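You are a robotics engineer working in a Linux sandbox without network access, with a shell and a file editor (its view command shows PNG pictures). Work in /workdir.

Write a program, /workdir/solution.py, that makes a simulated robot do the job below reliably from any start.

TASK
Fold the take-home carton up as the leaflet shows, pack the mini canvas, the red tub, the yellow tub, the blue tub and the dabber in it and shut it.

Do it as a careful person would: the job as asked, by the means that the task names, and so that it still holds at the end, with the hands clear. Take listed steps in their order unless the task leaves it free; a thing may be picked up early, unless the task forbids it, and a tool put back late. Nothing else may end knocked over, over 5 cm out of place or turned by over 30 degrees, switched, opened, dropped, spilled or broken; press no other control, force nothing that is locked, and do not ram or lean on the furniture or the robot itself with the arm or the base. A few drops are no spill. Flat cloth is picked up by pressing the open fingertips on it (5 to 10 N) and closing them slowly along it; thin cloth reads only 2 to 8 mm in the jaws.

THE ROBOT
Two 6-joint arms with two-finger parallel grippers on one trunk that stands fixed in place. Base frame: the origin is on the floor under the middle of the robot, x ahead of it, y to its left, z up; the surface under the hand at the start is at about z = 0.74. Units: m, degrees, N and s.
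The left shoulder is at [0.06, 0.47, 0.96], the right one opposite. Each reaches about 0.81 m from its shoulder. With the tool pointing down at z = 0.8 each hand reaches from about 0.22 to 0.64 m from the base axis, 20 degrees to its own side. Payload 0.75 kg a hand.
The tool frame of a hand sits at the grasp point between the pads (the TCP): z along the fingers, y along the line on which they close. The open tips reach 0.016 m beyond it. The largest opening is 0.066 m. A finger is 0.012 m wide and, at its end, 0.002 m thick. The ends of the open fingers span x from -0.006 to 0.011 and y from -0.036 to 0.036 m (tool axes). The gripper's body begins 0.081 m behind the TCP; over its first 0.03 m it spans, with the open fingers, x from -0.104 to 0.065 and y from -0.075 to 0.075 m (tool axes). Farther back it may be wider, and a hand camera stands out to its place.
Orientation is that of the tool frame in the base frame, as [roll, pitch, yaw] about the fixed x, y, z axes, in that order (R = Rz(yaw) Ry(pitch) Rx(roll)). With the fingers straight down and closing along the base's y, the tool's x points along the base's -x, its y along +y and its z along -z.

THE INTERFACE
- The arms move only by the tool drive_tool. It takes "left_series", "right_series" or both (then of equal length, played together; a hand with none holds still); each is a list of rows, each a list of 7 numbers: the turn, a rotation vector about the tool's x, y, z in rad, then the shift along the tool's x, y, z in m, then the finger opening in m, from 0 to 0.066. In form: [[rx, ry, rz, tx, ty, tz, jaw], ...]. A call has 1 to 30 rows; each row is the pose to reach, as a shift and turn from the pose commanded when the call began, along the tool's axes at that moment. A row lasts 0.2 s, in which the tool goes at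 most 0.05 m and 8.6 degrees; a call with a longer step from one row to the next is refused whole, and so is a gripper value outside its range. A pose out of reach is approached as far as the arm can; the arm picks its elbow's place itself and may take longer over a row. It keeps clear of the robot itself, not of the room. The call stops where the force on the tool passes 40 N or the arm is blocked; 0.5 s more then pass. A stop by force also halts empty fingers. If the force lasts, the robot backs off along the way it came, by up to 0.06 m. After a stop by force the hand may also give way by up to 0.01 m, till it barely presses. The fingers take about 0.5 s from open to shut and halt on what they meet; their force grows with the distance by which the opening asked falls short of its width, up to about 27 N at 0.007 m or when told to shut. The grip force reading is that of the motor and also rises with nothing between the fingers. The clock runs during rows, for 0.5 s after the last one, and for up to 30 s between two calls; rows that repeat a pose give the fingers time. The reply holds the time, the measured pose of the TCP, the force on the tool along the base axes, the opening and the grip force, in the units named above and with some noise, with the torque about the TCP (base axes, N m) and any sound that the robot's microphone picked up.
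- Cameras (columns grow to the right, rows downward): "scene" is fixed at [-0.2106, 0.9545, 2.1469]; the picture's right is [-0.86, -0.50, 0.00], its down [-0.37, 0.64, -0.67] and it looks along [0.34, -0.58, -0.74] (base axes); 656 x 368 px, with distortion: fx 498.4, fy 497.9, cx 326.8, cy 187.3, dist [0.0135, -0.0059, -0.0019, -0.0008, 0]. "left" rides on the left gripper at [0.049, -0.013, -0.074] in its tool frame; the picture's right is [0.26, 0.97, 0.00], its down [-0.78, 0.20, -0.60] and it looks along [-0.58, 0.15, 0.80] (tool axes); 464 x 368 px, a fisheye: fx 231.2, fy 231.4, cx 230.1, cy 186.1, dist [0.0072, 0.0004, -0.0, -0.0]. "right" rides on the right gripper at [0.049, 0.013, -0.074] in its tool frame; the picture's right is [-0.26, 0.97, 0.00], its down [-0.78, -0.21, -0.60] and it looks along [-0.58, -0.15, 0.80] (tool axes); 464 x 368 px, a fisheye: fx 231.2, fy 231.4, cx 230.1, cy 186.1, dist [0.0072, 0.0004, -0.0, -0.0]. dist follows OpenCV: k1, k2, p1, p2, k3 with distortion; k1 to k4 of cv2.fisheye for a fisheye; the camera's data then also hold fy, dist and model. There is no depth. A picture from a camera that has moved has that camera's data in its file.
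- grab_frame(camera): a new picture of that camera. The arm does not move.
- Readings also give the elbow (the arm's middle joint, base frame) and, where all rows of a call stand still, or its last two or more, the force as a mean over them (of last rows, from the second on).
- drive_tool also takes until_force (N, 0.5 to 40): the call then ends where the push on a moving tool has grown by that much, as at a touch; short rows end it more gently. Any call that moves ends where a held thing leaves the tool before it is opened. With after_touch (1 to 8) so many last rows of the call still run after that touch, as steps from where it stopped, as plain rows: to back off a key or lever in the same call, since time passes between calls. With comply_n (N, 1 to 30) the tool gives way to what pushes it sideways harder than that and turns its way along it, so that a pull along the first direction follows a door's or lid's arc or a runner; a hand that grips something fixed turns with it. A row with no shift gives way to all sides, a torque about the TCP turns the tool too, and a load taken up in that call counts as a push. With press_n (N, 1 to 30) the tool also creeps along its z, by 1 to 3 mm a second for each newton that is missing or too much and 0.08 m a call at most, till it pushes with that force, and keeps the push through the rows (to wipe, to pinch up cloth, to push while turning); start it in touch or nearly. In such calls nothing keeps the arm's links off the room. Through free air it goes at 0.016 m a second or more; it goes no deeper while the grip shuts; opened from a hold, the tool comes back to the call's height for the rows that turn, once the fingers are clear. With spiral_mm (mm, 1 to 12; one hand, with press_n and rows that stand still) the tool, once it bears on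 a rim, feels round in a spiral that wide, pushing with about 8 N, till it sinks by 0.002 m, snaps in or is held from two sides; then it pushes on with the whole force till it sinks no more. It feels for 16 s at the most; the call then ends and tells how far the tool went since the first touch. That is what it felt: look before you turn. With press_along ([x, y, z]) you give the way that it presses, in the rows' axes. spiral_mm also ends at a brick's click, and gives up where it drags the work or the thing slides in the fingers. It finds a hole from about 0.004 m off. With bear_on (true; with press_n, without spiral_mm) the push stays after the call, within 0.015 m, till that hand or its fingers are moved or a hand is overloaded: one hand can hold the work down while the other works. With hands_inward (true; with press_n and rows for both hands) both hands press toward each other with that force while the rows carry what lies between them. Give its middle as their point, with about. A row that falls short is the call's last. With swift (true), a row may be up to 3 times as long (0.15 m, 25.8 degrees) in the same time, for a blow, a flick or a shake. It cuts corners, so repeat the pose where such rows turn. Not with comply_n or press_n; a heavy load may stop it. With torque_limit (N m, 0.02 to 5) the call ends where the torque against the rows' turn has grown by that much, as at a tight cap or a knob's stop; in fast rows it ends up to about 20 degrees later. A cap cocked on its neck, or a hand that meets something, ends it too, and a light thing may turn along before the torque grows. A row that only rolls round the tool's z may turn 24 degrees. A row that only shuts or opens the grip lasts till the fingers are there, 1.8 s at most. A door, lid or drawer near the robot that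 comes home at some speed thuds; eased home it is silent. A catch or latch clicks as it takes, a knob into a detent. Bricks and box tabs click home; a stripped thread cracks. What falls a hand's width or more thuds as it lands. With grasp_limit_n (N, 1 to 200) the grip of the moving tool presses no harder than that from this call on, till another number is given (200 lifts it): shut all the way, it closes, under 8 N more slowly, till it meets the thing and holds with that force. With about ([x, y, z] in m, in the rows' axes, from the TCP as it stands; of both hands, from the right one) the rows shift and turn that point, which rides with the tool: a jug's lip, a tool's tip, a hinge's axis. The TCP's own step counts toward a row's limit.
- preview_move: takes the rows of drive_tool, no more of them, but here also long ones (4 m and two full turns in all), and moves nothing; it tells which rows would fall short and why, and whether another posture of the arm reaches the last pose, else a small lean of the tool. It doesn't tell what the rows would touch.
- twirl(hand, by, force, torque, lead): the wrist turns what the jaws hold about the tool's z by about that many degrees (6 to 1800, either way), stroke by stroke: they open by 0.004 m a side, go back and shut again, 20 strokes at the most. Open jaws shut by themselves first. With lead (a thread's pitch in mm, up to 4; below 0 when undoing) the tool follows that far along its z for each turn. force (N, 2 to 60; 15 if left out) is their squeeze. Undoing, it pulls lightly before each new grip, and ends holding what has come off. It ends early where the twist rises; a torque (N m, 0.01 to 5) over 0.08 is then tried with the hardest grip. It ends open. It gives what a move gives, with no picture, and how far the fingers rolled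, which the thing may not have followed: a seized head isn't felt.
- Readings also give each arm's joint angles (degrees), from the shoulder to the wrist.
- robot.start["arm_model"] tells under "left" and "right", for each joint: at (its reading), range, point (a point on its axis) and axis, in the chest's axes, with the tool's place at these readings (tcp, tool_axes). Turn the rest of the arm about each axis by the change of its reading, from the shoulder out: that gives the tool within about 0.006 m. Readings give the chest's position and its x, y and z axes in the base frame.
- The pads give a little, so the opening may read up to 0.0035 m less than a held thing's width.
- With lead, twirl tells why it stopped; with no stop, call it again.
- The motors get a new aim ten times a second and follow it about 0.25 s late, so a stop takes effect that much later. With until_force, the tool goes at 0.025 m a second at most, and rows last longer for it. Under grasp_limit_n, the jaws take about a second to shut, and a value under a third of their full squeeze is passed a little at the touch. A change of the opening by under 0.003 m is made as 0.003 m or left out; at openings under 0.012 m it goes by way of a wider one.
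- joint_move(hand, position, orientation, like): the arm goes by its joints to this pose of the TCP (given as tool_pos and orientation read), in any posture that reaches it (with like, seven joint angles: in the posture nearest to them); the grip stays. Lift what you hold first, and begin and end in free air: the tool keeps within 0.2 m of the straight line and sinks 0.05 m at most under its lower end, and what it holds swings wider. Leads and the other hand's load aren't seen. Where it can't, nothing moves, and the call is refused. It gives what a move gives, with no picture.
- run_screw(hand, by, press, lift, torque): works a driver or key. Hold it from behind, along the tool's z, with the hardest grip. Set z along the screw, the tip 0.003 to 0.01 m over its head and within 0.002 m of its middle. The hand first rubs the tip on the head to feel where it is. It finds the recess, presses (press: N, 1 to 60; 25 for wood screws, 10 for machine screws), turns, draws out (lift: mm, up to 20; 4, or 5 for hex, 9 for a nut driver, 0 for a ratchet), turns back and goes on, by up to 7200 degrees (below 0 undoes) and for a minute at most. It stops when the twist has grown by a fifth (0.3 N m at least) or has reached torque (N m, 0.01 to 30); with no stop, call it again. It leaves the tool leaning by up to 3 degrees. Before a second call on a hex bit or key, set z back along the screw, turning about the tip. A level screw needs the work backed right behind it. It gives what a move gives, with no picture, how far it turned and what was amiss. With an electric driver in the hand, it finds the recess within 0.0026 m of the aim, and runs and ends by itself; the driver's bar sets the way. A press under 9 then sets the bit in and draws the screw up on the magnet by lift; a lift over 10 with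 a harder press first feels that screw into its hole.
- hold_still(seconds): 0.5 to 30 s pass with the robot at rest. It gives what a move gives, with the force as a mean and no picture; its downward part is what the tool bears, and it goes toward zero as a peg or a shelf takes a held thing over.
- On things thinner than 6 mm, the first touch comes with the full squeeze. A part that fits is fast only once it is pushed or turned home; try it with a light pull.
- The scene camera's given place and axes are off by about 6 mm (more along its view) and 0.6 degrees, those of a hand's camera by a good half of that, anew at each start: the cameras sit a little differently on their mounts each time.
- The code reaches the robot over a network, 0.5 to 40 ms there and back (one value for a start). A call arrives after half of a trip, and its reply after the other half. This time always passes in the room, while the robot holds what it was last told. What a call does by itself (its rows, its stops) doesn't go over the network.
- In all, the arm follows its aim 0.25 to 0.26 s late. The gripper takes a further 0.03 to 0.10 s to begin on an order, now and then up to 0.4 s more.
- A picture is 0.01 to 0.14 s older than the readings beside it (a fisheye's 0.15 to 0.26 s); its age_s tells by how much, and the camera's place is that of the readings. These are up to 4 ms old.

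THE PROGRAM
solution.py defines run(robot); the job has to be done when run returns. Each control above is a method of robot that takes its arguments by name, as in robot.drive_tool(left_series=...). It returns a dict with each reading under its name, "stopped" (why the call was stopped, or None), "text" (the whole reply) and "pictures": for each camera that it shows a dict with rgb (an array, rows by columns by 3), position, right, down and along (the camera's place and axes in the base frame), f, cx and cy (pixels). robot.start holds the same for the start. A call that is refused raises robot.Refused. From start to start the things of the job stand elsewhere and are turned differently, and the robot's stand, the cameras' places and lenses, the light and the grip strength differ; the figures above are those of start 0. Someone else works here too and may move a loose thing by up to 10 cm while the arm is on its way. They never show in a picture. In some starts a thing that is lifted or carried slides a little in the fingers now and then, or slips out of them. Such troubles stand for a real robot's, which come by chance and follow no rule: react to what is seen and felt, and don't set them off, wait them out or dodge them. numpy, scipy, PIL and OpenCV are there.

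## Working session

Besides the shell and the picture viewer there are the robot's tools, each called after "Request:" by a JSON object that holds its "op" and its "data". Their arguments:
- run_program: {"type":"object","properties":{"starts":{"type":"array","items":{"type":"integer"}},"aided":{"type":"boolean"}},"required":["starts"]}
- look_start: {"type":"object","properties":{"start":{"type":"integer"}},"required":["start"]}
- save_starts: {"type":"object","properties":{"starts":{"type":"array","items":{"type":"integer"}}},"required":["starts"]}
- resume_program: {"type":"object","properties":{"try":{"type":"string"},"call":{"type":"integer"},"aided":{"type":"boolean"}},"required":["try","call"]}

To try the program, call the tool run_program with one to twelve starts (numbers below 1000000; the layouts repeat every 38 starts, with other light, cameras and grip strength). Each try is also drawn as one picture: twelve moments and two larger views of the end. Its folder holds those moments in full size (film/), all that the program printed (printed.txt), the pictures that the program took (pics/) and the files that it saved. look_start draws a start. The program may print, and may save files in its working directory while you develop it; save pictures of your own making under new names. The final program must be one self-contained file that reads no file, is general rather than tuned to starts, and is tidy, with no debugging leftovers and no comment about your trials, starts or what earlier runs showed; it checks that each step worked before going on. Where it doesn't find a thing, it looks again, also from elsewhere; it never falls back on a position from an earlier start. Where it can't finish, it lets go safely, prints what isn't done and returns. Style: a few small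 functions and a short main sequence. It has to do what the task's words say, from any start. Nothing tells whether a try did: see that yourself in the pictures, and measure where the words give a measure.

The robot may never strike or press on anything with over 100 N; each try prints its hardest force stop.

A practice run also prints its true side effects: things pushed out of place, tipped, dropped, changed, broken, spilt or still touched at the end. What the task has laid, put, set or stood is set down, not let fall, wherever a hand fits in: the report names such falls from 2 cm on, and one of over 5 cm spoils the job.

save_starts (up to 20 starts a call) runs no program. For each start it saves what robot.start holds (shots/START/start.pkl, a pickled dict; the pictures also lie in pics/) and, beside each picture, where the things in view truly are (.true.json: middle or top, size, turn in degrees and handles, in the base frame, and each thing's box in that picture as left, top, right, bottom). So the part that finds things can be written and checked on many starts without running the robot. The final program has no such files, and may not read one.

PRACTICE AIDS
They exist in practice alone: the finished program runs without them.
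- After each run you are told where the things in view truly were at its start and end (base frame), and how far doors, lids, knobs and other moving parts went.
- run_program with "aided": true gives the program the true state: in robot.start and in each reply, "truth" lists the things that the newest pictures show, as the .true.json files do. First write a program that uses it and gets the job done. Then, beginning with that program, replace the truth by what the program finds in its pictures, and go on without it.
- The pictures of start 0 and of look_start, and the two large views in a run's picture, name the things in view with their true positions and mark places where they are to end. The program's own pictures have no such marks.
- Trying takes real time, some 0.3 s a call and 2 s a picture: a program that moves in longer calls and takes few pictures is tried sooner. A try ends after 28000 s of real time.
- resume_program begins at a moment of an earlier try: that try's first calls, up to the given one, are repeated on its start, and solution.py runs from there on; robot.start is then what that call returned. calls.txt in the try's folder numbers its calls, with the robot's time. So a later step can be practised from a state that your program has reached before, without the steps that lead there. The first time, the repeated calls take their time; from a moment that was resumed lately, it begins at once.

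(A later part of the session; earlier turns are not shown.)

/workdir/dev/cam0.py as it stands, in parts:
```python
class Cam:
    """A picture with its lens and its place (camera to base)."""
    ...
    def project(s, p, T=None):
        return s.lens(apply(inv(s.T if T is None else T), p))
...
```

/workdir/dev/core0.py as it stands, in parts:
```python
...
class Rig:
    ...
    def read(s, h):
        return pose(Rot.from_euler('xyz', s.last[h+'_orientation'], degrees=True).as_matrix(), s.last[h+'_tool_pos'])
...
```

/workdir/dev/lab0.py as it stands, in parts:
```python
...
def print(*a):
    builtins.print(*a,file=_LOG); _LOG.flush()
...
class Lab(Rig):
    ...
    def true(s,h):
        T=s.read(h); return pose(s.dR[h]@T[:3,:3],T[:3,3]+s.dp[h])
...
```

```bash
cd /workdir; cat dev/lab0.py; cat dev/e5.py; cat scratch/lv.py
```

```text
import builtins
_LOG=open('log.txt','w')
def print(*a):
    builtins.print(*a,file=_LOG); _LOG.flush()
np.set_printoptions(suppress=True,linewidth=200)
def finger_wire(gap):
    pts=[];tan=[]
    for s in(-1,1):
        d=np.linspace(2,50,20); pts.append(np.c_[-1.18-.346*d,s*(gap*500+.03+.092*d),16-d]); tan.append(np.tile([-.346*s,.092,-s],(20,1)))
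        k=np.linspace(.2,.8,6); pts.append(np.c_[-1.18+9.75*k,s*(gap*500+.03)+0*k,16+0*k]); tan.append(np.tile([-s,0,0],(6,1)))
        d=np.linspace(2,35,20); pts.append(np.c_[8.57+.209*d,s*(gap*500+2.2+.406*d),16-d]); tan.append(np.tile([-.209*s,-.406,s],(20,1)))
    return np.vstack(pts)/1000,np.vstack(tan)
def fit_mount(c,M0,gap):
    p,t3=finger_wire(gap); x=np.zeros(6); prior=np.array([.0035]*3+[.005]*3)
    M=lambda x: pose(Rot.from_rotvec(x[3:]).as_matrix()@M0[:3,:3],M0[:3,3]+x[:3])
    for W in [25,15,8,4,3,2]:
        uv=c.project(p,M(x)); t=c.project(p+t3*1e-4,M(x))-uv; t/=np.linalg.norm(t,axis=1)[:,None]; n=-np.c_[t[:,1],-t[:,0]]
        g=cv2.GaussianBlur(np.minimum(c.rgb.max(2),255 if W<5 else 110).astype(np.float32),(0,0),0.7)
        s=np.arange(-W-1,W+1.01,.5); q=(uv[:,None]+n[:,None]*s[None,:,None]).astype(np.float32)
        pr=cv2.remap(g,q[...,0],q[...,1],cv2.INTER_LINEAR); e0=np.clip(pr[:,2:]-pr[:,:-2],0,None); e=e0*(pr[:,1:-1]<170); s=s[1:-1]
        j=(e*np.exp(-.5*(s/W)**2)).argmax(1); w=(e0*(abs(np.arange(len(s))-j[:,None])<=3))**2
        tgt=uv+n*((w*s).sum(1)/(w.sum(1)+1e-9))[:,None]; ok=e.max(1)>5
        for it in range(6):
            f=lambda x:((c.project(p,M(x))-tgt)*n).sum(1)
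            r=f(x); J=np.stack([(f(x+1e-5*np.eye(6)[i])-r)/1e-5 for i in range(6)],1)
            sg=max(.5,W/4); w=ok/(1+(r/sg)**2)/sg**2
            x=x-np.linalg.solve(J.T@(J*w[:,None])+np.diag(prior**-2),J.T@(w*r)+x/prior**2)
    return M(x),np.median(abs(f(x)))
NAMES,RP,RN,GAP=rim_points()
def twist(x,c):
    R=Rot.from_rotvec(x[:3]).as_matrix(); return pose(R,c-R@c+x[3:6])
def fit_flat(cam,T0,skip=(),widths=(30,20,12,7,4,3,2,2),verbose=False):
    """T0: camera in carton frame"""
    g=cam.rgb.astype(np.float32); g=np.log(g[...,0]+8)
    dark=ndimage.binary_dilation(ndimage.binary_opening(cam.rgb.max(2)<85,np.ones((4,4))),iterations=4)
    m=(GAP>0.5)&~np.isin(NAMES,list(skip))
    p=np.c_[RP[m],np.full(m.sum(),CARD)]; n3=np.c_[RN[m],np.zeros(m.sum())]; t3=np.cross([0,0,1],n3)
    x=np.zeros(6); c=apply(T0,[0,0,0.08])
    prior=np.array([0.06]*3+[0.015]*3)
    for W in widths:
        gs=cv2.GaussianBlur(g,(0,0),0.6+W/15)
        T=twist(x,c)@T0
        uv=cam.project(p,T); t=cam.project(p+t3*1e-3,T)-uv; t/=np.linalg.norm(t,axis=1)[:,None]
        n=np.c_[t[:,1],-t[:,0]]; n*=np.sign(((cam.project(p+n3*1e-3,T)-uv)*n).sum(1))[:,None]
        s=np.arange(-W-1,W+1.01,0.5)
        q=(uv[:,None]+n[:,None]*s[None,:,None]).astype(np.float32)
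        prof=cv2.remap(gs,q[...,0],q[...,1],cv2.INTER_LINEAR,borderValue=0)
        bad=cv2.remap(dark.astype(np.float32),q[...,0],q[...,1],cv2.INTER_LINEAR,borderValue=1)>0
        e=(prof[:,:-2]-prof[:,2:]); e[bad[:,1:-1]|bad[:,2:]|bad[:,:-2]]=0; e=np.clip(e,0,None); s=s[1:-1]
        ok=~bad[:,len(s)//2+1]
        ee=np.minimum(e,0.15)*np.exp(-0.5*(s/(W*0.8))**2)
        k=(ee+0.01*e).argmax(1); 
        win=np.abs(np.arange(len(s))[None]-k[:,None])<=3
        w2=(e*win)**2; d=(w2*s).sum(1)/(w2.sum(1)+1e-12)
        ok&=e[np.arange(len(k)),k]>0.02
        tgt=uv+n*d[:,None]
        for it in range(4):
            f=lambda x:((cam.project(p,twist(x,c)@T0)-tgt)*n).sum(1)
            r=f(x); J=np.stack([(f(x+1e-5*np.eye(6)[i])-r)/1e-5 for i in range(6)],1)
            sg=max(0.5,W/4); w=ok/(1+(r/sg)**2)**2/sg**2/4
            H=J.T@(J*w[:,None])+np.diag(prior**-2); x=x-np.linalg.solve(H,J.T@(w*r)+x/prior**2)
    r=f(x)
    return twist(x,c)@T0, dict(n=int((ok&(abs(r)<1)).sum()),vis=int((~bad[:,len(s)//2+1]).sum()),rms=float(np.sqrt(np.mean(r[ok&(abs(r)<1.5)]**2))),cov=np.linalg.inv(H),c=c)
NICE={'left side':'sideL','right side':'sideR','left front ear':'fearL','right front ear':'fearR','left back ear':'bearL','right back ear':'bearR','front wall':'front','wall top':'top','inner wall':'inner','back wall':'back','lid':'lid','lid flap':'flap','left lid wing':'wingL','right lid wing':'wingR'}
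TIPX=0.0037
def tip(side=0,gap=0.): return np.array([TIPX,side*(gap/2+0.001),0.016])
class Lab(Rig):
    def __init__(s,robot,mount=None):
        super().__init__(robot); s.M={}; s.dR={h:np.eye(3) for h in HANDS}; s.dp={h:np.zeros(3) for h in HANDS}
        for h in HANDS:
            if mount: s.M[h]=np.array(mount[h]); continue
            c=Cam(robot.start['pictures'][h]); s.M[h],e=fit_mount(c,inv(s.read(h))@c.T,s.last[h+'_finger_gap']); print('mount',h,e,s.M[h].round(5).tolist())
    @property
    def C(s):
        t=s.truth['carton']; return pose(rot(Z,t['yaw']),[*t['centre'][:2],TABLE_Z])
    def true(s,h):
        T=s.read(h); return pose(s.dR[h]@T[:3,:3],T[:3,3]+s.dp[h])
    def see(s,h,tag='',skip=()):
        P=s.snap(h,tag); c=Cam(P); C=s.C
        T,info=fit_flat(c,inv(C)@s.true(h)@s.M[h],skip)
        T=C@T@inv(s.M[h]); R=s.read(h)
        good=info['n']>60 and info['n']>0.6*info['vis']
        if good: s.dR[h]=T[:3,:3]@R[:3,:3].T; s.dp[h]=T[:3,3]-R[:3,3]
        print('see',h,tag,info['n'],info['vis'],round(info['rms'],2),np.degrees(Rot.from_matrix(s.dR[h]).as_rotvec()).round(1),(s.dp[h]*1000).round(1),'sd',(np.sqrt(np.diag(info['cov']))[3:]*1000).round(1),'' if good else 'BAD')
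    def at(s,p,R,pt):
        """world tool pose with tool point pt at carton point p (mm), R in the carton frame"""
        C=s.C; R=C[:3,:3]@R; return pose(R,apply(C,np.array(p)/1000)-R@pt)
    def raw(s,h,T): return pose(s.dR[h].T@T[:3,:3],T[:3,3]-s.dp[h])
    def put(s,h,T,jaw=None,n=2,v=0.035):
        W=s.raw(h,T); A=s.cmd[h]; q0=solve(h,A)[0]; q1,L=solve(h,W)
        if L>0.6 or abs(q1[5])>170: print('  reach?',h,q1.round(0),round(L,3))
        for k in range(1,90):
            P=[pose(chain(h,q0+(q1-q0)*t)[0][:3,:3] if t<1 else W[:3,:3],A[:3,3]+(W[:3,3]-A[:3,3])*t) for t in np.arange(1,k+1)/k]
            if all(np.linalg.norm((b-a)[:3,3])<v and Rot.from_matrix(a[:3,:3].T@b[:3,:3]).magnitude()<0.14 for a,b in zip([A]+P,P)): break
        s.play({h:P},None if jaw is None else {h:jaw},quiet=True)
        for i in range(n):
            e=W[:3,3]-s.read(h)[:3,3]
            if np.linalg.norm(e)<0.0007: break
            s.go(h,s.cmd[h][:3,3]+e,quiet=True)
    def where(s,h,pt): return (apply(inv(s.C)@s.true(h),pt)*1000).round(1)
    def shift(s,h,d,v=0.01,**kw): return s.go(h,s.cmd[h][:3,3]+s.C[:3,:3]@np.array(d)/1000,v=v,quiet=True,**kw)
    def state(s,tag,h,pt):
        a={NICE[k]:v for k,v in s.angles().items() if abs(v)>0.5}
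        print(f"#{s.r.n} {tag} t={s.last['clock']:.1f} tip",s.where(h,pt),'F',(s.C[:3,:3].T@s.last[h+'_wrist_force']).round(0),a,s.truth['carton']['centre'],s.truth['carton']['yaw'],s.truth['carton']['tilt'],s.last['stopped'] or '')
def lean(az,tilt,roll=0):
    """Fingers pointing down, tipped by tilt toward azimuth az. roll 0: closing line level and camera underneath."""
    return rot(Z,az)@rot(Y,-tilt)@np.diag([-1.,1,-1])@rot(Z,roll)
class Counted:
    """Counts calls and keeps the rig's state before each, for resuming."""
    def __init__(s,robot,n=0): s._r=robot; s.n=n; s.start=robot.start; s.Refused=robot.Refused; s.rig=None; s.states={}
    def keep(s):
        s.states[s.n]=pickle.dumps({k:v for k,v in s.rig.__dict__.items() if k not in('r','log')}|{'last':{k:v for k,v in s.rig.last.items() if k!='pictures'}})
    def save(s): s.keep(); pickle.dump(s.states,open('states.pkl','wb'))
    def __getattr__(s,name):
        def call(**kw):
            s.keep(); s.n+=1; return getattr(s._r,name)(**kw)
        return call
def run(robot):
    st=globals().get('RESUME'); r=Counted(robot,st[0] if st else 0)
    if st:
        g=Lab.__new__(Lab); g.__dict__.update(pickle.loads(st[1])); g.r=r; g.log=[]
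    else: g=Lab(r)
    r.rig=g
    try: main(g)
    except Exception:
        import traceback; print(traceback.format_exc())
    r.save()
def main(g):
    R=lean(0,0,-90); so=1 if R[0,1]<0 else -1
    G=lambda: g.last["right_finger_gap"]
    g.put('right',g.at([-20,40,40],R,tip()),n=0); g.see('right','hover')
    g.put('right',g.at([-20,40,5],R,tip()),n=1); g.shift('right',[0,0,-6]); g.state('press','right',tip())
    g.shift('right',[-45,0,0]); g.state('dragged','right',tip()); g.shift('right',[0,0,30])
    R=lean(0,8,-90); gap=0.066; pi=tip(-so,gap); po=tip(so,gap)
    g.put('right',g.at([-80,-20,18],R,pi),n=0); g.see('right','hover')
    g.put('right',g.at([-80,-20,6],R,pi),n=1)
    g.shift('right',[0,0,-7]); g.state('down','right',po)
    g.go('right',jaw=0.056,quiet=True); g.state(f'close {G()} {g.last["right_grasp_force"]}','right',tip(-so,G()))
    g.snap('right','closed')
    for k,gp in enumerate([0.056,0.053,0.053,0.050,0.047,0.044,0.040,0.034,0.028,0.02,0.012]):
        T=g.cmd['right']; c=apply(T,tip(-so,g.jaw['right'])); Q=rot(g.C[:3,1],6 if k<5 else 0)
        T=pose(Q,c-Q@c)@T
        if k>0: T=T@pose(np.eye(3),[0,-so*(g.jaw['right']-gp)/2,0])
        g.play({'right':[T]},{'right':gp},quiet=True); g.state(f'roll {G()} {g.last["right_grasp_force"]}','right',tip(-so,G()))
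        if k in (2,6,10): g.snap('right','roll')
#!/usr/bin/env python3
import sys,cv2,numpy as np,pickle,glob
# usage: lv.py run scale cols tags...
run,sc,cols=sys.argv[1],float(sys.argv[2]),int(sys.argv[3])
run=sorted(glob.glob(f'/workdir/runs/{run}*'))[-1]
L=pickle.load(open(run+'/log.pkl','rb'))
tags=sys.argv[4:]
ims=[]
for i,e in enumerate(L):
    if tags and e['tag'] not in tags and str(i) not in tags: continue
    im=e['pic']['rgb'][:,:,::-1].copy()
    if e['cam']!='scene': im=cv2.rotate(im,cv2.ROTATE_180)
    im=cv2.resize(im,None,fx=sc,fy=sc,interpolation=cv2.INTER_CUBIC if sc>=1 else cv2.INTER_AREA)
    cv2.putText(im,f"{i} {e['cam']} {e['tag']}",(4,14),0,0.5,(0,255,255),1)
    ims.append(im)
H=max(i.shape[0] for i in ims);W=max(i.shape[1] for i in ims)
ims=[np.pad(i,((0,H-i.shape[0]),(0,W-i.shape[1]),(0,0))) for i in ims]
while len(ims)%cols: ims.append(np.zeros((H,W,3),np.uint8))
cv2.imwrite('/workdir/scratch/a.png',np.vstack([np.hstack(ims[i:i+cols]) for i in range(0,len(ims),cols)]))
```

```bash
cd /workdir; ls start0 start0/pics pics shots/15 shots/15/pics; python3 -c "
import json;d=json.load(open('shots/15/pics/'+sorted(__import__('os').listdir('shots/15/pics'))[-1]));print(json.dumps(d)[:200])
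import glob
for f in glob.glob('shots/15/pics/*scene.true.json'):
    for t in json.load(open(f)): print(t)
"
```

```text
pics:

shots/15:
pics
start.pkl

shots/15/pics:
000_left.json
000_left.png
000_left.true.json
000_right.json
000_right.png
000_right.true.json
000_scene.json
000_scene.png
000_scene.true.json

start0:
pics

start0/pics:
000_left.json
000_left.png
000_right.json
000_right.png
000_scene.json
000_scene.png
{"time_s": 0.0, "things": [{"name": "take-home carton", "centre": [0.418, -0.075, 0.741], "size": [0.183, 0.193, 0.003], "yaw": 2.0, "tilt": 0, "foot_top_z": [0.74, 0.743], "box": [287, 177, 379, 251]
time_s
things
```

View /workdir/start0/pics/000_scene.png

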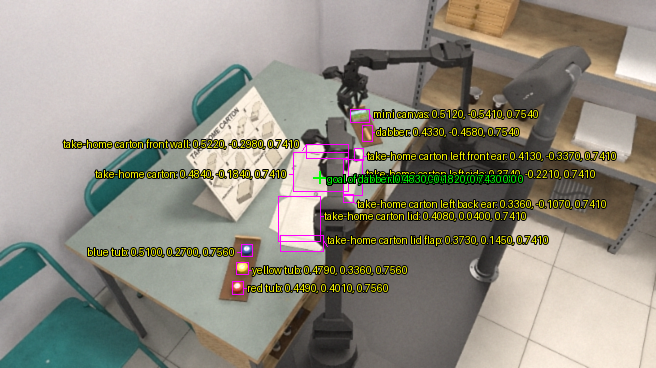

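```bash
cd /workdir; python3 -c "
import json,glob
for f in glob.glob('shots/15/pics/*.true.json'):
    print(f)
    for t in json.load(open(f))['things']: print(t)
" | head -50; ls runs/012_start15; cat runs/012_start15/log.txt; cat runs/012_start15/printed.txt | head -30
```

```text
shots/15/pics/000_scene.true.json
{'name': 'take-home carton', 'centre': [0.418, -0.075, 0.741], 'size': [0.183, 0.193, 0.003], 'yaw': 2.0, 'tilt': 0, 'foot_top_z': [0.74, 0.743], 'box': [287, 177, 379, 251]}
{'name': 'mini canvas', 'centre': [0.511, -0.337, 0.754], 'size': [0.07, 0.05, 0.016], 'yaw': -70.0, 'tilt': 0, 'foot_top_z': [0.746, 0.762], 'box': [389, 267, 428, 304]}
{'name': 'take-home carton inside', 'top': [0.418, -0.073, 0.743], 'size': [0.156, 0.156], 'yaw': 2.0}
{'name': 'red tub', 'centre': [0.462, 0.522, 0.756], 'size': [0.036, 0.036, 0.02], 'yaw': 165.0, 'tilt': 0, 'foot_top_z': [0.746, 0.766]}
{'name': 'yellow tub', 'centre': [0.444, 0.453, 0.756], 'size': [0.036, 0.036, 0.02], 'yaw': -155.0, 'tilt': 0, 'foot_top_z': [0.746, 0.766]}
{'name': 'blue tub', 'centre': [0.426, 0.383, 0.756], 'size': [0.036, 0.036, 0.02], 'yaw': -115.0, 'tilt': 0, 'foot_top_z': [0.746, 0.766]}
{'name': 'dabber', 'centre': [0.401, -0.372, 0.754], 'size': [0.09, 0.017, 0.017], 'yaw': 20.0, 'tilt': 0, 'foot_top_z': [0.746, 0.763], 'box': [351, 299, 386, 329]}
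{'name': 'take-home carton left side', 'centre': [0.303, -0.08, 0.741], 'moves': 'turns', 'axis': [-0.04, 1.0, 0.0], 'pivot': [0.327, -0.079, 0.741], 'now': 0.0, 'shut_open': [90.0, 0.0], 'box': [270, 195, 310, 256]}
{'name': 'take-home carton left front ear', 'centre': [0.308, -0.202, 0.741], 'handles': [[0.318, -0.225, 0.741]], 'moves': 'turns', 'axis': [-1.0, -0.04, 0.0], 'pivot': [0.306, -0.173, 0.741], 'now': -0.0, 'shut_open': [90.0, 0.0], 'box': [291, 251, 316, 276]}
{'name': 'take-home carton left back ear', 'centre': [0.298, 0.04, 0.741], 'handles': [[0.306, 0.061, 0.741]], 'moves': 'turns', 'axis': [1.0, 0.04, 0.0], 'pivot': [0.298, 0.013, 0.741], 'now': 0.0, 'shut_open': [90.0, 0.0], 'box': [267, 182, 286, 200]}
{'name': 'take-home carton front wall', 'centre': [0.423, -0.196, 0.741], 'moves': 'turns', 'axis': [-1.0, -0.04, 0.0], 'pivot': [0.422, -0.172, 0.741], 'now': -0.0, 'shut_open': [90.0, 0.0], 'box': [310, 229, 388, 268]}
{'name': 'take-home carton back wall', 'centre': [0.413, 0.046, 0.741], 'moves': 'turns', 'axis': [1.0, 0.04, 0.0], 'pivot': [0.414, 0.021, 0.741], 'now': -0.0, 'shut_open': [90.0, 0.0], 'box': [282, 165, 349, 195]}
{'name': 'take-home carton wall top', 'centre': [0.424, -0.223, 0.741], 'moves': 'turns', 'axis': [-1.0, -0.04, 0.0], 'pivot': [0.424, -0.22, 0.741], 'now': -0.0, 'shut_open': [90.0, 0.0], 'box': [318, 244, 387, 269]}
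{'name': 'take-home carton inner wall', 'centre': [0.425, -0.25, 0.741], 'handles': [[0.426, -0.266, 0.741]], 'moves': 'turns', 'axis': [-1.0, -0.04, 0.0], 'pivot': [0.424, -0.226, 0.741], 'now': 0.0, 'shut_open': [90.0, 0.0], 'box': [319, 247, 395, 286]}
{'name': 'take-home carton right side', 'centre': [0.534, -0.07, 0.741], 'moves': 'turns', 'axis': [0.04, -1.0, 0.0], 'pivot': [0.51, -0.071, 0.741], 'now': 0.0, 'shut_open': [90.0, 0.0], 'box': [350, 173, 395, 228]}
{'name': 'take-home carton lid flap', 'centre': [0.404, 0.272, 0.741], 'handles': [[0.403, 0.284, 0.741]], 'moves': 'turns', 'axis': [1.0, 0.04, 0.0], 'pivot': [0.404, 0.252, 0.741], 'now': 0.0, 'shut_open': [90.0, 0.0], 'box': [268, 127, 318, 141]}
shots/15/pics/000_right.true.json
{'name': 'take-home carton', 'centre': [0.418, -0.075, 0.741], 'size': [0.183, 0.193, 0.003], 'yaw': 2.0, 'tilt': 0, 'foot_top_z': [0.74, 0.743], 'box': [154, 51, 320, 200]}
{'name': 'mini canvas', 'centre': [0.511, -0.337, 0.754], 'size': [0.07, 0.05, 0.016], 'yaw': -70.0, 'tilt': 0, 'foot_top_z': [0.746, 0.762], 'box': [104, 205, 127, 236]}
{'name': 'take-home carton inside', 'top': [0.418, -0.073, 0.743], 'size': [0.156, 0.156], 'yaw': 2.0}
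{'name': 'red tub', 'centre': [0.462, 0.522, 0.756], 'size': [0.036, 0.036, 0.02], 'yaw': 165.0, 'tilt': 0, 'foot_top_z': [0.746, 0.766]}
{'name': 'yellow tub', 'centre': [0.444, 0.453, 0.756], 'size': [0.036, 0.036, 0.02], 'yaw': -155.0, 'tilt': 0, 'foot_top_z': [0.746, 0.766], 'box': [483, 109, 490, 121]}
{'name': 'blue tub', 'centre': [0.426, 0.383, 0.756], 'size': [0.036, 0.036, 0.02], 'yaw': -115.0, 'tilt': 0, 'foot_top_z': [0.746, 0.766], 'box': [467, 97, 489, 126]}
{'name': 'dabber', 'centre': [0.401, -0.372, 0.754], 'size': [0.09, 0.017, 0.017], 'yaw': 20.0, 'tilt': 0, 'foot_top_z': [0.746, 0.763], 'box': [52, 148, 91, 191]}
{'name': 'take-home carton left side', 'centre': [0.303, -0.08, 0.741], 'moves': 'turns', 'axis': [-0.04, 1.0, 0.0], 'pivot': [0.327, -0.079, 0.741], 'now': 0.0, 'shut_open': [90.0, 0.0], 'box': [144, 17, 307, 92]}
{'name': 'take-home carton left front ear', 'centre': [0.308, -0.202, 0.741], 'handles': [[0.318, -0.225, 0.741]], 'moves': 'turns', 'axis': [-1.0, -0.04, 0.0], 'pivot': [0.306, -0.173, 0.741], 'now': -0.0, 'shut_open': [90.0, 0.0], 'box': [110, 56, 163, 104]}
{'name': 'take-home carton left back ear', 'centre': [0.298, 0.04, 0.741], 'handles': [[0.306, 0.061, 0.741]], 'moves': 'turns', 'axis': [1.0, 0.04, 0.0], 'pivot': [0.298, 0.013, 0.741], 'now': 0.0, 'shut_open': [90.0, 0.0], 'box': [294, 11, 345, 57]}
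{'name': 'take-home carton front wall', 'centre': [0.423, -0.196, 0.741], 'moves': 'turns', 'axis': [-1.0, -0.04, 0.0], 'pivot': [0.422, -0.172, 0.741], 'now': -0.0, 'shut_open': [90.0, 0.0], 'box': [124, 88, 205, 207]}
{'name': 'take-home carton back wall', 'centre': [0.413, 0.046, 0.741], 'moves': 'turns', 'axis': [1.0, 0.04, 0.0], 'pivot': [0.414, 0.021, 0.741], 'now': -0.0, 'shut_open': [90.0, 0.0], 'box': [304, 43, 353, 174]}
{'name': 'take-home carton wall top', 'centre': [0.424, -0.223, 0.741], 'moves': 'turns', 'axis': [-1.0, -0.04, 0.0], 'pivot': [0.424, -0.22, 0.741], 'now': -0.0, 'shut_open': [90.0, 0.0], 'box': [121, 101, 177, 205]}
{'name': 'take-home carton inner wall', 'centre': [0.425, -0.25, 0.741], 'handles': [[0.426, -0.266, 0.741]], 'moves': 'turns', 'axis': [-1.0, -0.04, 0.0], 'pivot': [0.424, -0.226, 0.741], 'now': 0.0, 'shut_open': [90.0, 0.0], 'box': [98, 102, 174, 208]}
{'name': 'take-home carton right side', 'centre': [0.534, -0.07, 0.741], 'moves': 'turns', 'axis': [0.04, -1.0, 0.0], 'pivot': [0.51, -0.071, 0.741], 'now': 0.0, 'shut_open': [90.0, 0.0], 'box': [204, 173, 320, 221]}
{'name': 'take-home carton lid flap', 'centre': [0.404, 0.272, 0.741], 'handles': [[0.403, 0.284, 0.741]], 'moves': 'turns', 'axis': [1.0, 0.04, 0.0], 'pivot': [0.404, 0.252, 0.741], 'now': 0.0, 'shut_open': [90.0, 0.0], 'box': [413, 42, 467, 136]}
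shots/15/pics/000_left.true.json
{'name': 'take-home carton', 'centre': [0.418, -0.075, 0.741], 'size': [0.183, 0.193, 0.003], 'yaw': 2.0, 'tilt': 0, 'foot_top_z': [0.74, 0.743], 'box': [1, 17, 119, 147]}
{'name': 'mini canvas', 'centre': [0.511, -0.337, 0.754], 'size': [0.07, 0.05, 0.016], 'yaw': -70.0, 'tilt': 0, 'foot_top_z': [0.746, 0.762], 'box': [-28, 111, 0, 143]}
{'name': 'take-home carton inside', 'top': [0.418, -0.073, 0.743], 'size': [0.156, 0.156], 'yaw': 2.0}
{'name': 'red tub', 'centre': [0.462, 0.522, 0.756], 'size': [0.036, 0.036, 0.02], 'yaw': 165.0, 'tilt': 0, 'foot_top_z': [0.746, 0.766], 'box': [344, 175, 363, 193]}
{'name': 'yellow tub', 'centre': [0.444, 0.453, 0.756], 'size': [0.036, 0.036, 0.02], 'yaw': -155.0, 'tilt': 0, 'foot_top_z': [0.746, 0.766], 'box': [319, 158, 341, 178]}
{'name': 'blue tub', 'centre': [0.426, 0.383, 0.756], 'size': [0.036, 0.036, 0.02], 'yaw': -115.0, 'tilt': 0, 'foot_top_z': [0.746, 0.766], 'box': [290, 139, 313, 163]}
{'name': 'dabber', 'centre': [0.401, -0.372, 0.754], 'size': [0.09, 0.017, 0.017], 'yaw': 20.0, 'tilt': 0, 'foot_top_z': [0.746, 0.763], 'box': [-26, 88, -18, 104]}
{'name': 'take-home carton left side', 'centre': [0.303, -0.08, 0.741], 'moves': 'turns', 'axis': [-0.04, 1.0, 0.0], 'pivot': [0.327, -0.079, 0.741], 'now': 0.0, 'shut_open': [90.0, 0.0], 'box': [6, -9, 115, 76]}
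{'name': 'take-home carton left front ear', 'centre': [0.308, -0.202, 0.741], 'handles': [[0.318, -0.225, 0.741]], 'moves': 'turns', 'axis': [-1.0, -0.04, 0.0], 'pivot': [0.306, -0.173, 0.741], 'now': -0.0, 'shut_open': [90.0, 0.0], 'box': [-4, 17, 34, 62]}
{'name': 'take-home carton left back ear', 'centre': [0.298, 0.04, 0.741], 'handles': [[0.306, 0.061, 0.741]], 'moves': 'turns', 'axis': [1.0, 0.04, 0.0], 'pivot': [0.298, 0.013, 0.741], 'now': 0.0, 'shut_open': [90.0, 0.0], 'box': [91, 10, 136, 51]}
{'name': 'take-home carton front wall', 'centre': [0.423, -0.196, 0.741], 'moves': 'turns', 'axis': [-1.0, -0.04, 0.0], 'pivot': [0.422, -0.172, 0.741], 'now': -0.0, 'shut_open': [90.0, 0.0], 'box': [-13, 30, 53, 143]}
{'name': 'take-home carton back wall', 'centre': [0.413, 0.046, 0.741], 'moves': 'turns', 'axis': [1.0, 0.04, 0.0], 'pivot': [0.414, 0.021, 0.741], 'now': -0.0, 'shut_open': [90.0, 0.0], 'box': [84, 38, 133, 132]}
{'name': 'take-home carton wall top', 'centre': [0.424, -0.223, 0.741], 'moves': 'turns', 'axis': [-1.0, -0.04, 0.0], 'pivot': [0.424, -0.22, 0.741], 'now': -0.0, 'shut_open': [90.0, 0.0], 'box': [-13, 38, 37, 138]}
{'name': 'take-home carton inner wall', 'centre': [0.425, -0.25, 0.741], 'handles': [[0.426, -0.266, 0.741]], 'moves': 'turns', 'axis': [-1.0, -0.04, 0.0], 'pivot': [0.424, -0.226, 0.741], 'now': 0.0, 'shut_open': [90.0, 0.0], 'box': [-24, 36, 37, 141]}
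{'name': 'take-home carton right side', 'centre': [0.534, -0.07, 0.741], 'moves': 'turns', 'axis': [0.04, -1.0, 0.0], 'pivot': [0.51, -0.071, 0.741], 'now': 0.0, 'shut_open': [90.0, 0.0], 'box': [29, 130, 60, 146]}
calls.txt
film
film.png
log.pkl
log.txt
pics
printed.txt
solution.py
states.pkl
mount left 0.057531860192293414 [[0.25701, -0.7745, -0.57801, 0.0479], [0.96641, 0.20646, 0.15306, -0.0107], [0.00079, -0.59793, 0.80155, -0.07097], [0.0, 0.0, 0.0, 1.0]]
mount right 0.053944636105270435 [[-0.25369, -0.77685, -0.57632, 0.04302], [0.96728, -0.20232, -0.15307, 0.0102], [0.00231, -0.5963, 0.80276, -0.0722], [0.0, 0.0, 0.0, 1.0]]
see right hover 158 158 0.21 [ 1.6  1.1 -0.9] [-1.  -1.6  5.5] sd [0.8 1.4 0.3] 
#5 press t=5.5 tip [-17.4  39.8   7.9] F [ -8. -11.  13.] {} [0.419, -0.074, 0.741] 2.0 0 
#6 dragged t=7.0 tip [-22.1  40.    8.6] F [11.  5.  9.] {} [0.394, -0.076, 0.741] 1.0 0 
see right hover 164 178 0.3 [ 0.3  1.7 -0.2] [ 0.7 -0.8 -0. ] sd [0.5 2.2 0.9] 
   !! ["right hand out of reach, approached as far as the arm can: row 1 (row 1: the arm would meet the robot's body; short by 0.01 m and 0.0 degrees)"]
   !! ["right hand out of reach, approached as far as the arm can: row 1 (row 1: the arm would meet the robot's body; short by 0.004 m and 0.0 degrees)"]
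#12 down t=11.6 tip [-136.7  -15.6    1.1] F [2. 0. 6.] {'sideL': -2.7} [0.375, -0.084, 0.748] 1.0 3 
#13 close 0.0559 0.0 t=12.5 tip [-77.1 -16.1   9.4] F [2. 2. 3.] {'sideL': -3.2} [0.376, -0.083, 0.75] 1.0 4 
#15 roll 0.0559 0.2 t=13.2 tip [-81.1 -17.5   7.2] F [-3. -6.  3.] {'sideL': -0.7} [0.376, -0.084, 0.742] 1.0 0 
#16 roll 0.0529 0.0 t=13.9 tip [-80.9 -18.    7. ] F [-4. -7.  2.] {'sideL': -0.7} [0.376, -0.084, 0.742] 1.0 0 
#17 roll 0.0529 0.0 t=14.6 tip [-81.4 -17.8   7.5] F [-4. -6.  3.] {'sideL': -0.7} [0.376, -0.084, 0.742] 1.0 0 
#19 roll 0.05 0.1 t=15.8 tip [-82.7 -16.    7.7] F [-5. -6.  3.] {'sideL': -0.7} [0.376, -0.084, 0.742] 1.0 0 
#20 roll 0.047 0.1 t=17.0 tip [-82.  -16.4   7.4] F [-6. -6.  3.] {'sideL': -0.7} [0.376, -0.084, 0.742] 1.0 0 
#21 roll 0.044 0.1 t=18.2 tip [-83.  -16.1   6.7] F [-5. -6.  3.] {'sideL': -0.7} [0.376, -0.084, 0.742] 1.0 0 
#22 roll 0.04 0.1 t=19.4 tip [-83.4 -15.7   7.1] F [-6. -6.  3.] {'sideL': -0.7} [0.376, -0.084, 0.742] 1.0 0 
#24 roll 0.034 0.0 t=20.6 tip [-83.9 -15.2   7.9] F [-6. -6.  3.] {'sideL': -0.7} [0.376, -0.084, 0.742] 1.0 0 
#25 roll 0.0278 0.1 t=21.8 tip [-83.  -16.3   7.7] F [-5. -7.  4.] {'sideL': -0.7} [0.376, -0.084, 0.742] 1.0 0 
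#26 roll 0.02 0.0 t=23.1 tip [-84.  -15.6   7.1] F [-6. -6.  2.] {'sideL': -0.7} [0.376, -0.084, 0.742] 1.0 0 
#27 roll 0.0119 0.0 t=24.2 tip [-83.9 -15.6   7.5] F [-5. -7.  2.] {'sideL': -0.7} [0.376, -0.084, 0.742] 1.0 0 
```

```bash
cd /workdir; ls runs/003_start0 runs/003_start0/pics; cat runs/012_start15/calls.txt | head -10; python3 -c "import mujoco; print(mujoco.__version__)"
```

```text
runs/003_start0:
calls.txt
film
film.png
log.pkl
pics
printed.txt
solution.py

runs/003_start0/pics:
000_left.json
000_left.png
000_right.json
000_right.png
000_scene.json
000_scene.png
003_right.json
003_right.png
006_right.json
006_right.png
008_right.json
008_right.png
013_right.json
013_right.png
016_right.json
016_right.png
020_right.json
020_right.png
023_right.json
023_right.png
028_left.json
028_left.png
032_left.json
032_left.png
035_left.json
035_left.png
039_left.json
039_left.png
041_left.json
041_left.png
045_left.json
045_left.png
046_right.json
046_right.png
048_left.json
048_left.png
052_left.json
052_left.png
1 3.1 s drive_tool
2 3.1 s grab_frame
3 4.1 s drive_tool
4 4.8 s drive_tool
5 5.5 s drive_tool
6 7.0 s drive_tool
7 8.3 s drive_tool
8 9.4 s drive_tool
9 9.4 s grab_frame
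10 10.1 s drive_tool
3.10.0
```

```bash
cd /workdir; python3 -c "
import pickle
L=pickle.load(open('runs/003_start0/log.pkl','rb'))
print([(i,e['tag'],e['cam']) for i,e in enumerate(L)])"; ls scratch -la
```

```text
[(0, 'leaf1', 'right'), (1, 'leaf2', 'right'), (2, 'leaf3', 'right'), (3, 'top0', 'right'), (4, 'top1', 'right'), (5, 'top2', 'right'), (6, 'top3', 'right'), (7, 'ltop0', 'left'), (8, 'ltop1', 'left'), (9, 'leaf4', 'left'), (10, 'gx', 'left'), (11, 'gy', 'left'), (12, 'gyc', 'left'), (13, 'closed', 'right'), (14, 'gxc', 'left'), (15, 'closed', 'left')]
total 32152
drwxr-xr-x 2 agent agent     4096 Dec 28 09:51 .
drwxr-xr-x 9 agent agent     4096 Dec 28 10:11 ..
-rw-r--r-- 1 agent agent   775880 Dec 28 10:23 a.png
-rw-r--r-- 1 agent agent  2430833 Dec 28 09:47 b.png
-rw-r--r-- 1 agent agent     2666 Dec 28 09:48 bundle.py
-rw-r--r-- 1 agent agent      715 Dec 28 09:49 fing.py
-rw-r--r-- 1 agent agent     3022 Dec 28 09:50 fing2.py
-rw-r--r-- 1 agent agent     3177 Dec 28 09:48 flatfit.py
-rw-r--r-- 1 agent agent     1349 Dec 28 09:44 geo.py
-rw-r--r-- 1 agent agent  1393524 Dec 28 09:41 l.png
-rw-r--r-- 1 agent agent      965 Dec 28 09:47 lv.py
-rw-r--r-- 1 agent agent  4314489 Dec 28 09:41 m.png
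-rw-r--r-- 1 agent agent 22656128 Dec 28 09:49 meanblank.npy
-rw-r--r-- 1 agent agent  1293572 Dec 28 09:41 r.png
-rw-r--r-- 1 agent agent      548 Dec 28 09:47 rect.py
-rw-r--r-- 1 agent agent      450 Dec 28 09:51 t.py
-rw-r--r-- 1 agent agent      737 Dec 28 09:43 v.py
```

```bash
cd /workdir; python3 scratch/lv.py 003 2 2 0 1 2 9
```

```text
(no output)
```

View /workdir/scratch/a.png

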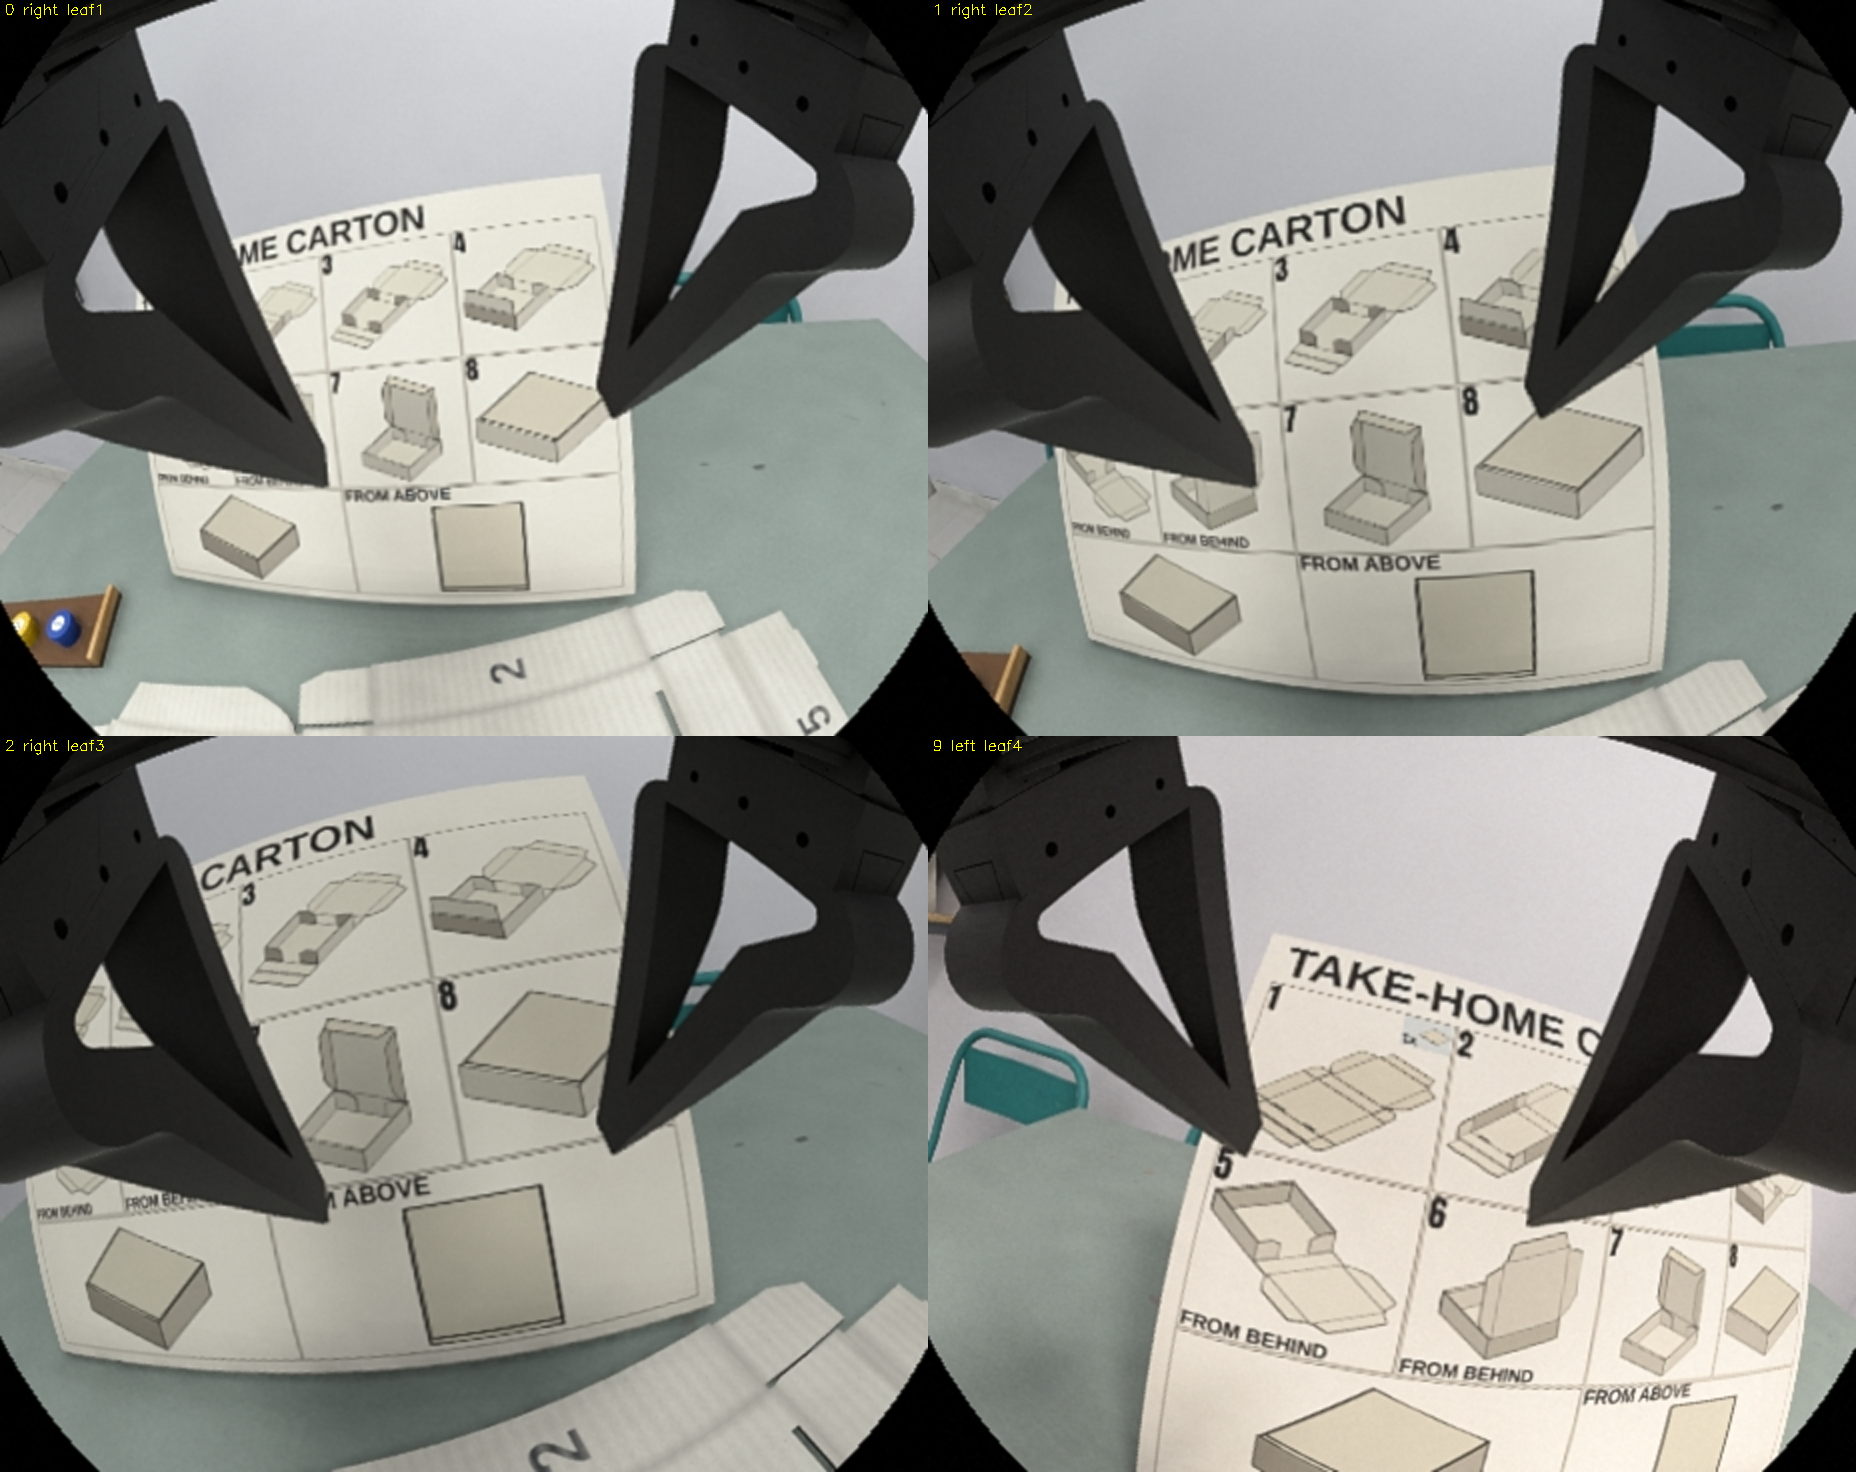

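```bash
cd /workdir; cat > scratch/lib.py <<'E'
import sys,os
_d='/workdir/dev/'
for f in ('core0','cam0','model0','kin0'): exec(open(_d+f+'.py').read())
np.set_printoptions(suppress=True,linewidth=200,precision=4)
E
cat > scratch/edge.py <<'E'
exec(open('/workdir/scratch/lib.py').read())
import json
ims=[]
for n in range(20):
    S=pickle.load(open(f'shots/{n}/start.pkl','rb')); c=Cam(S['pictures']['scene'])
    xs=np.arange(0.85,0.05,-0.004); ys=np.arange(0.7,-0.7,-0.004)
    P=np.stack([*np.meshgrid(xs,ys,indexing='ij'),np.full((len(xs),len(ys)),0.74)],-1)
    uv=c.project(P).astype(np.float32); im=cv2.remap(c.rgb,uv[...,0],uv[...,1],cv2.INTER_LINEAR)
    for x,col in((0.25,(255,0,0)),(0.15,(255,255,0))): im[int((0.85-x)/0.004),::4]=col
    cv2.putText(im,str(n),(4,14),0,.5,(255,255,0),1); ims.append(im)
cv2.imwrite('scratch/a.png',np.vstack([np.hstack(ims[i:i+4]) for i in range(0,20,4)])[...,::-1])
E
python3 scratch/edge.py
```

```text
(no output)
```

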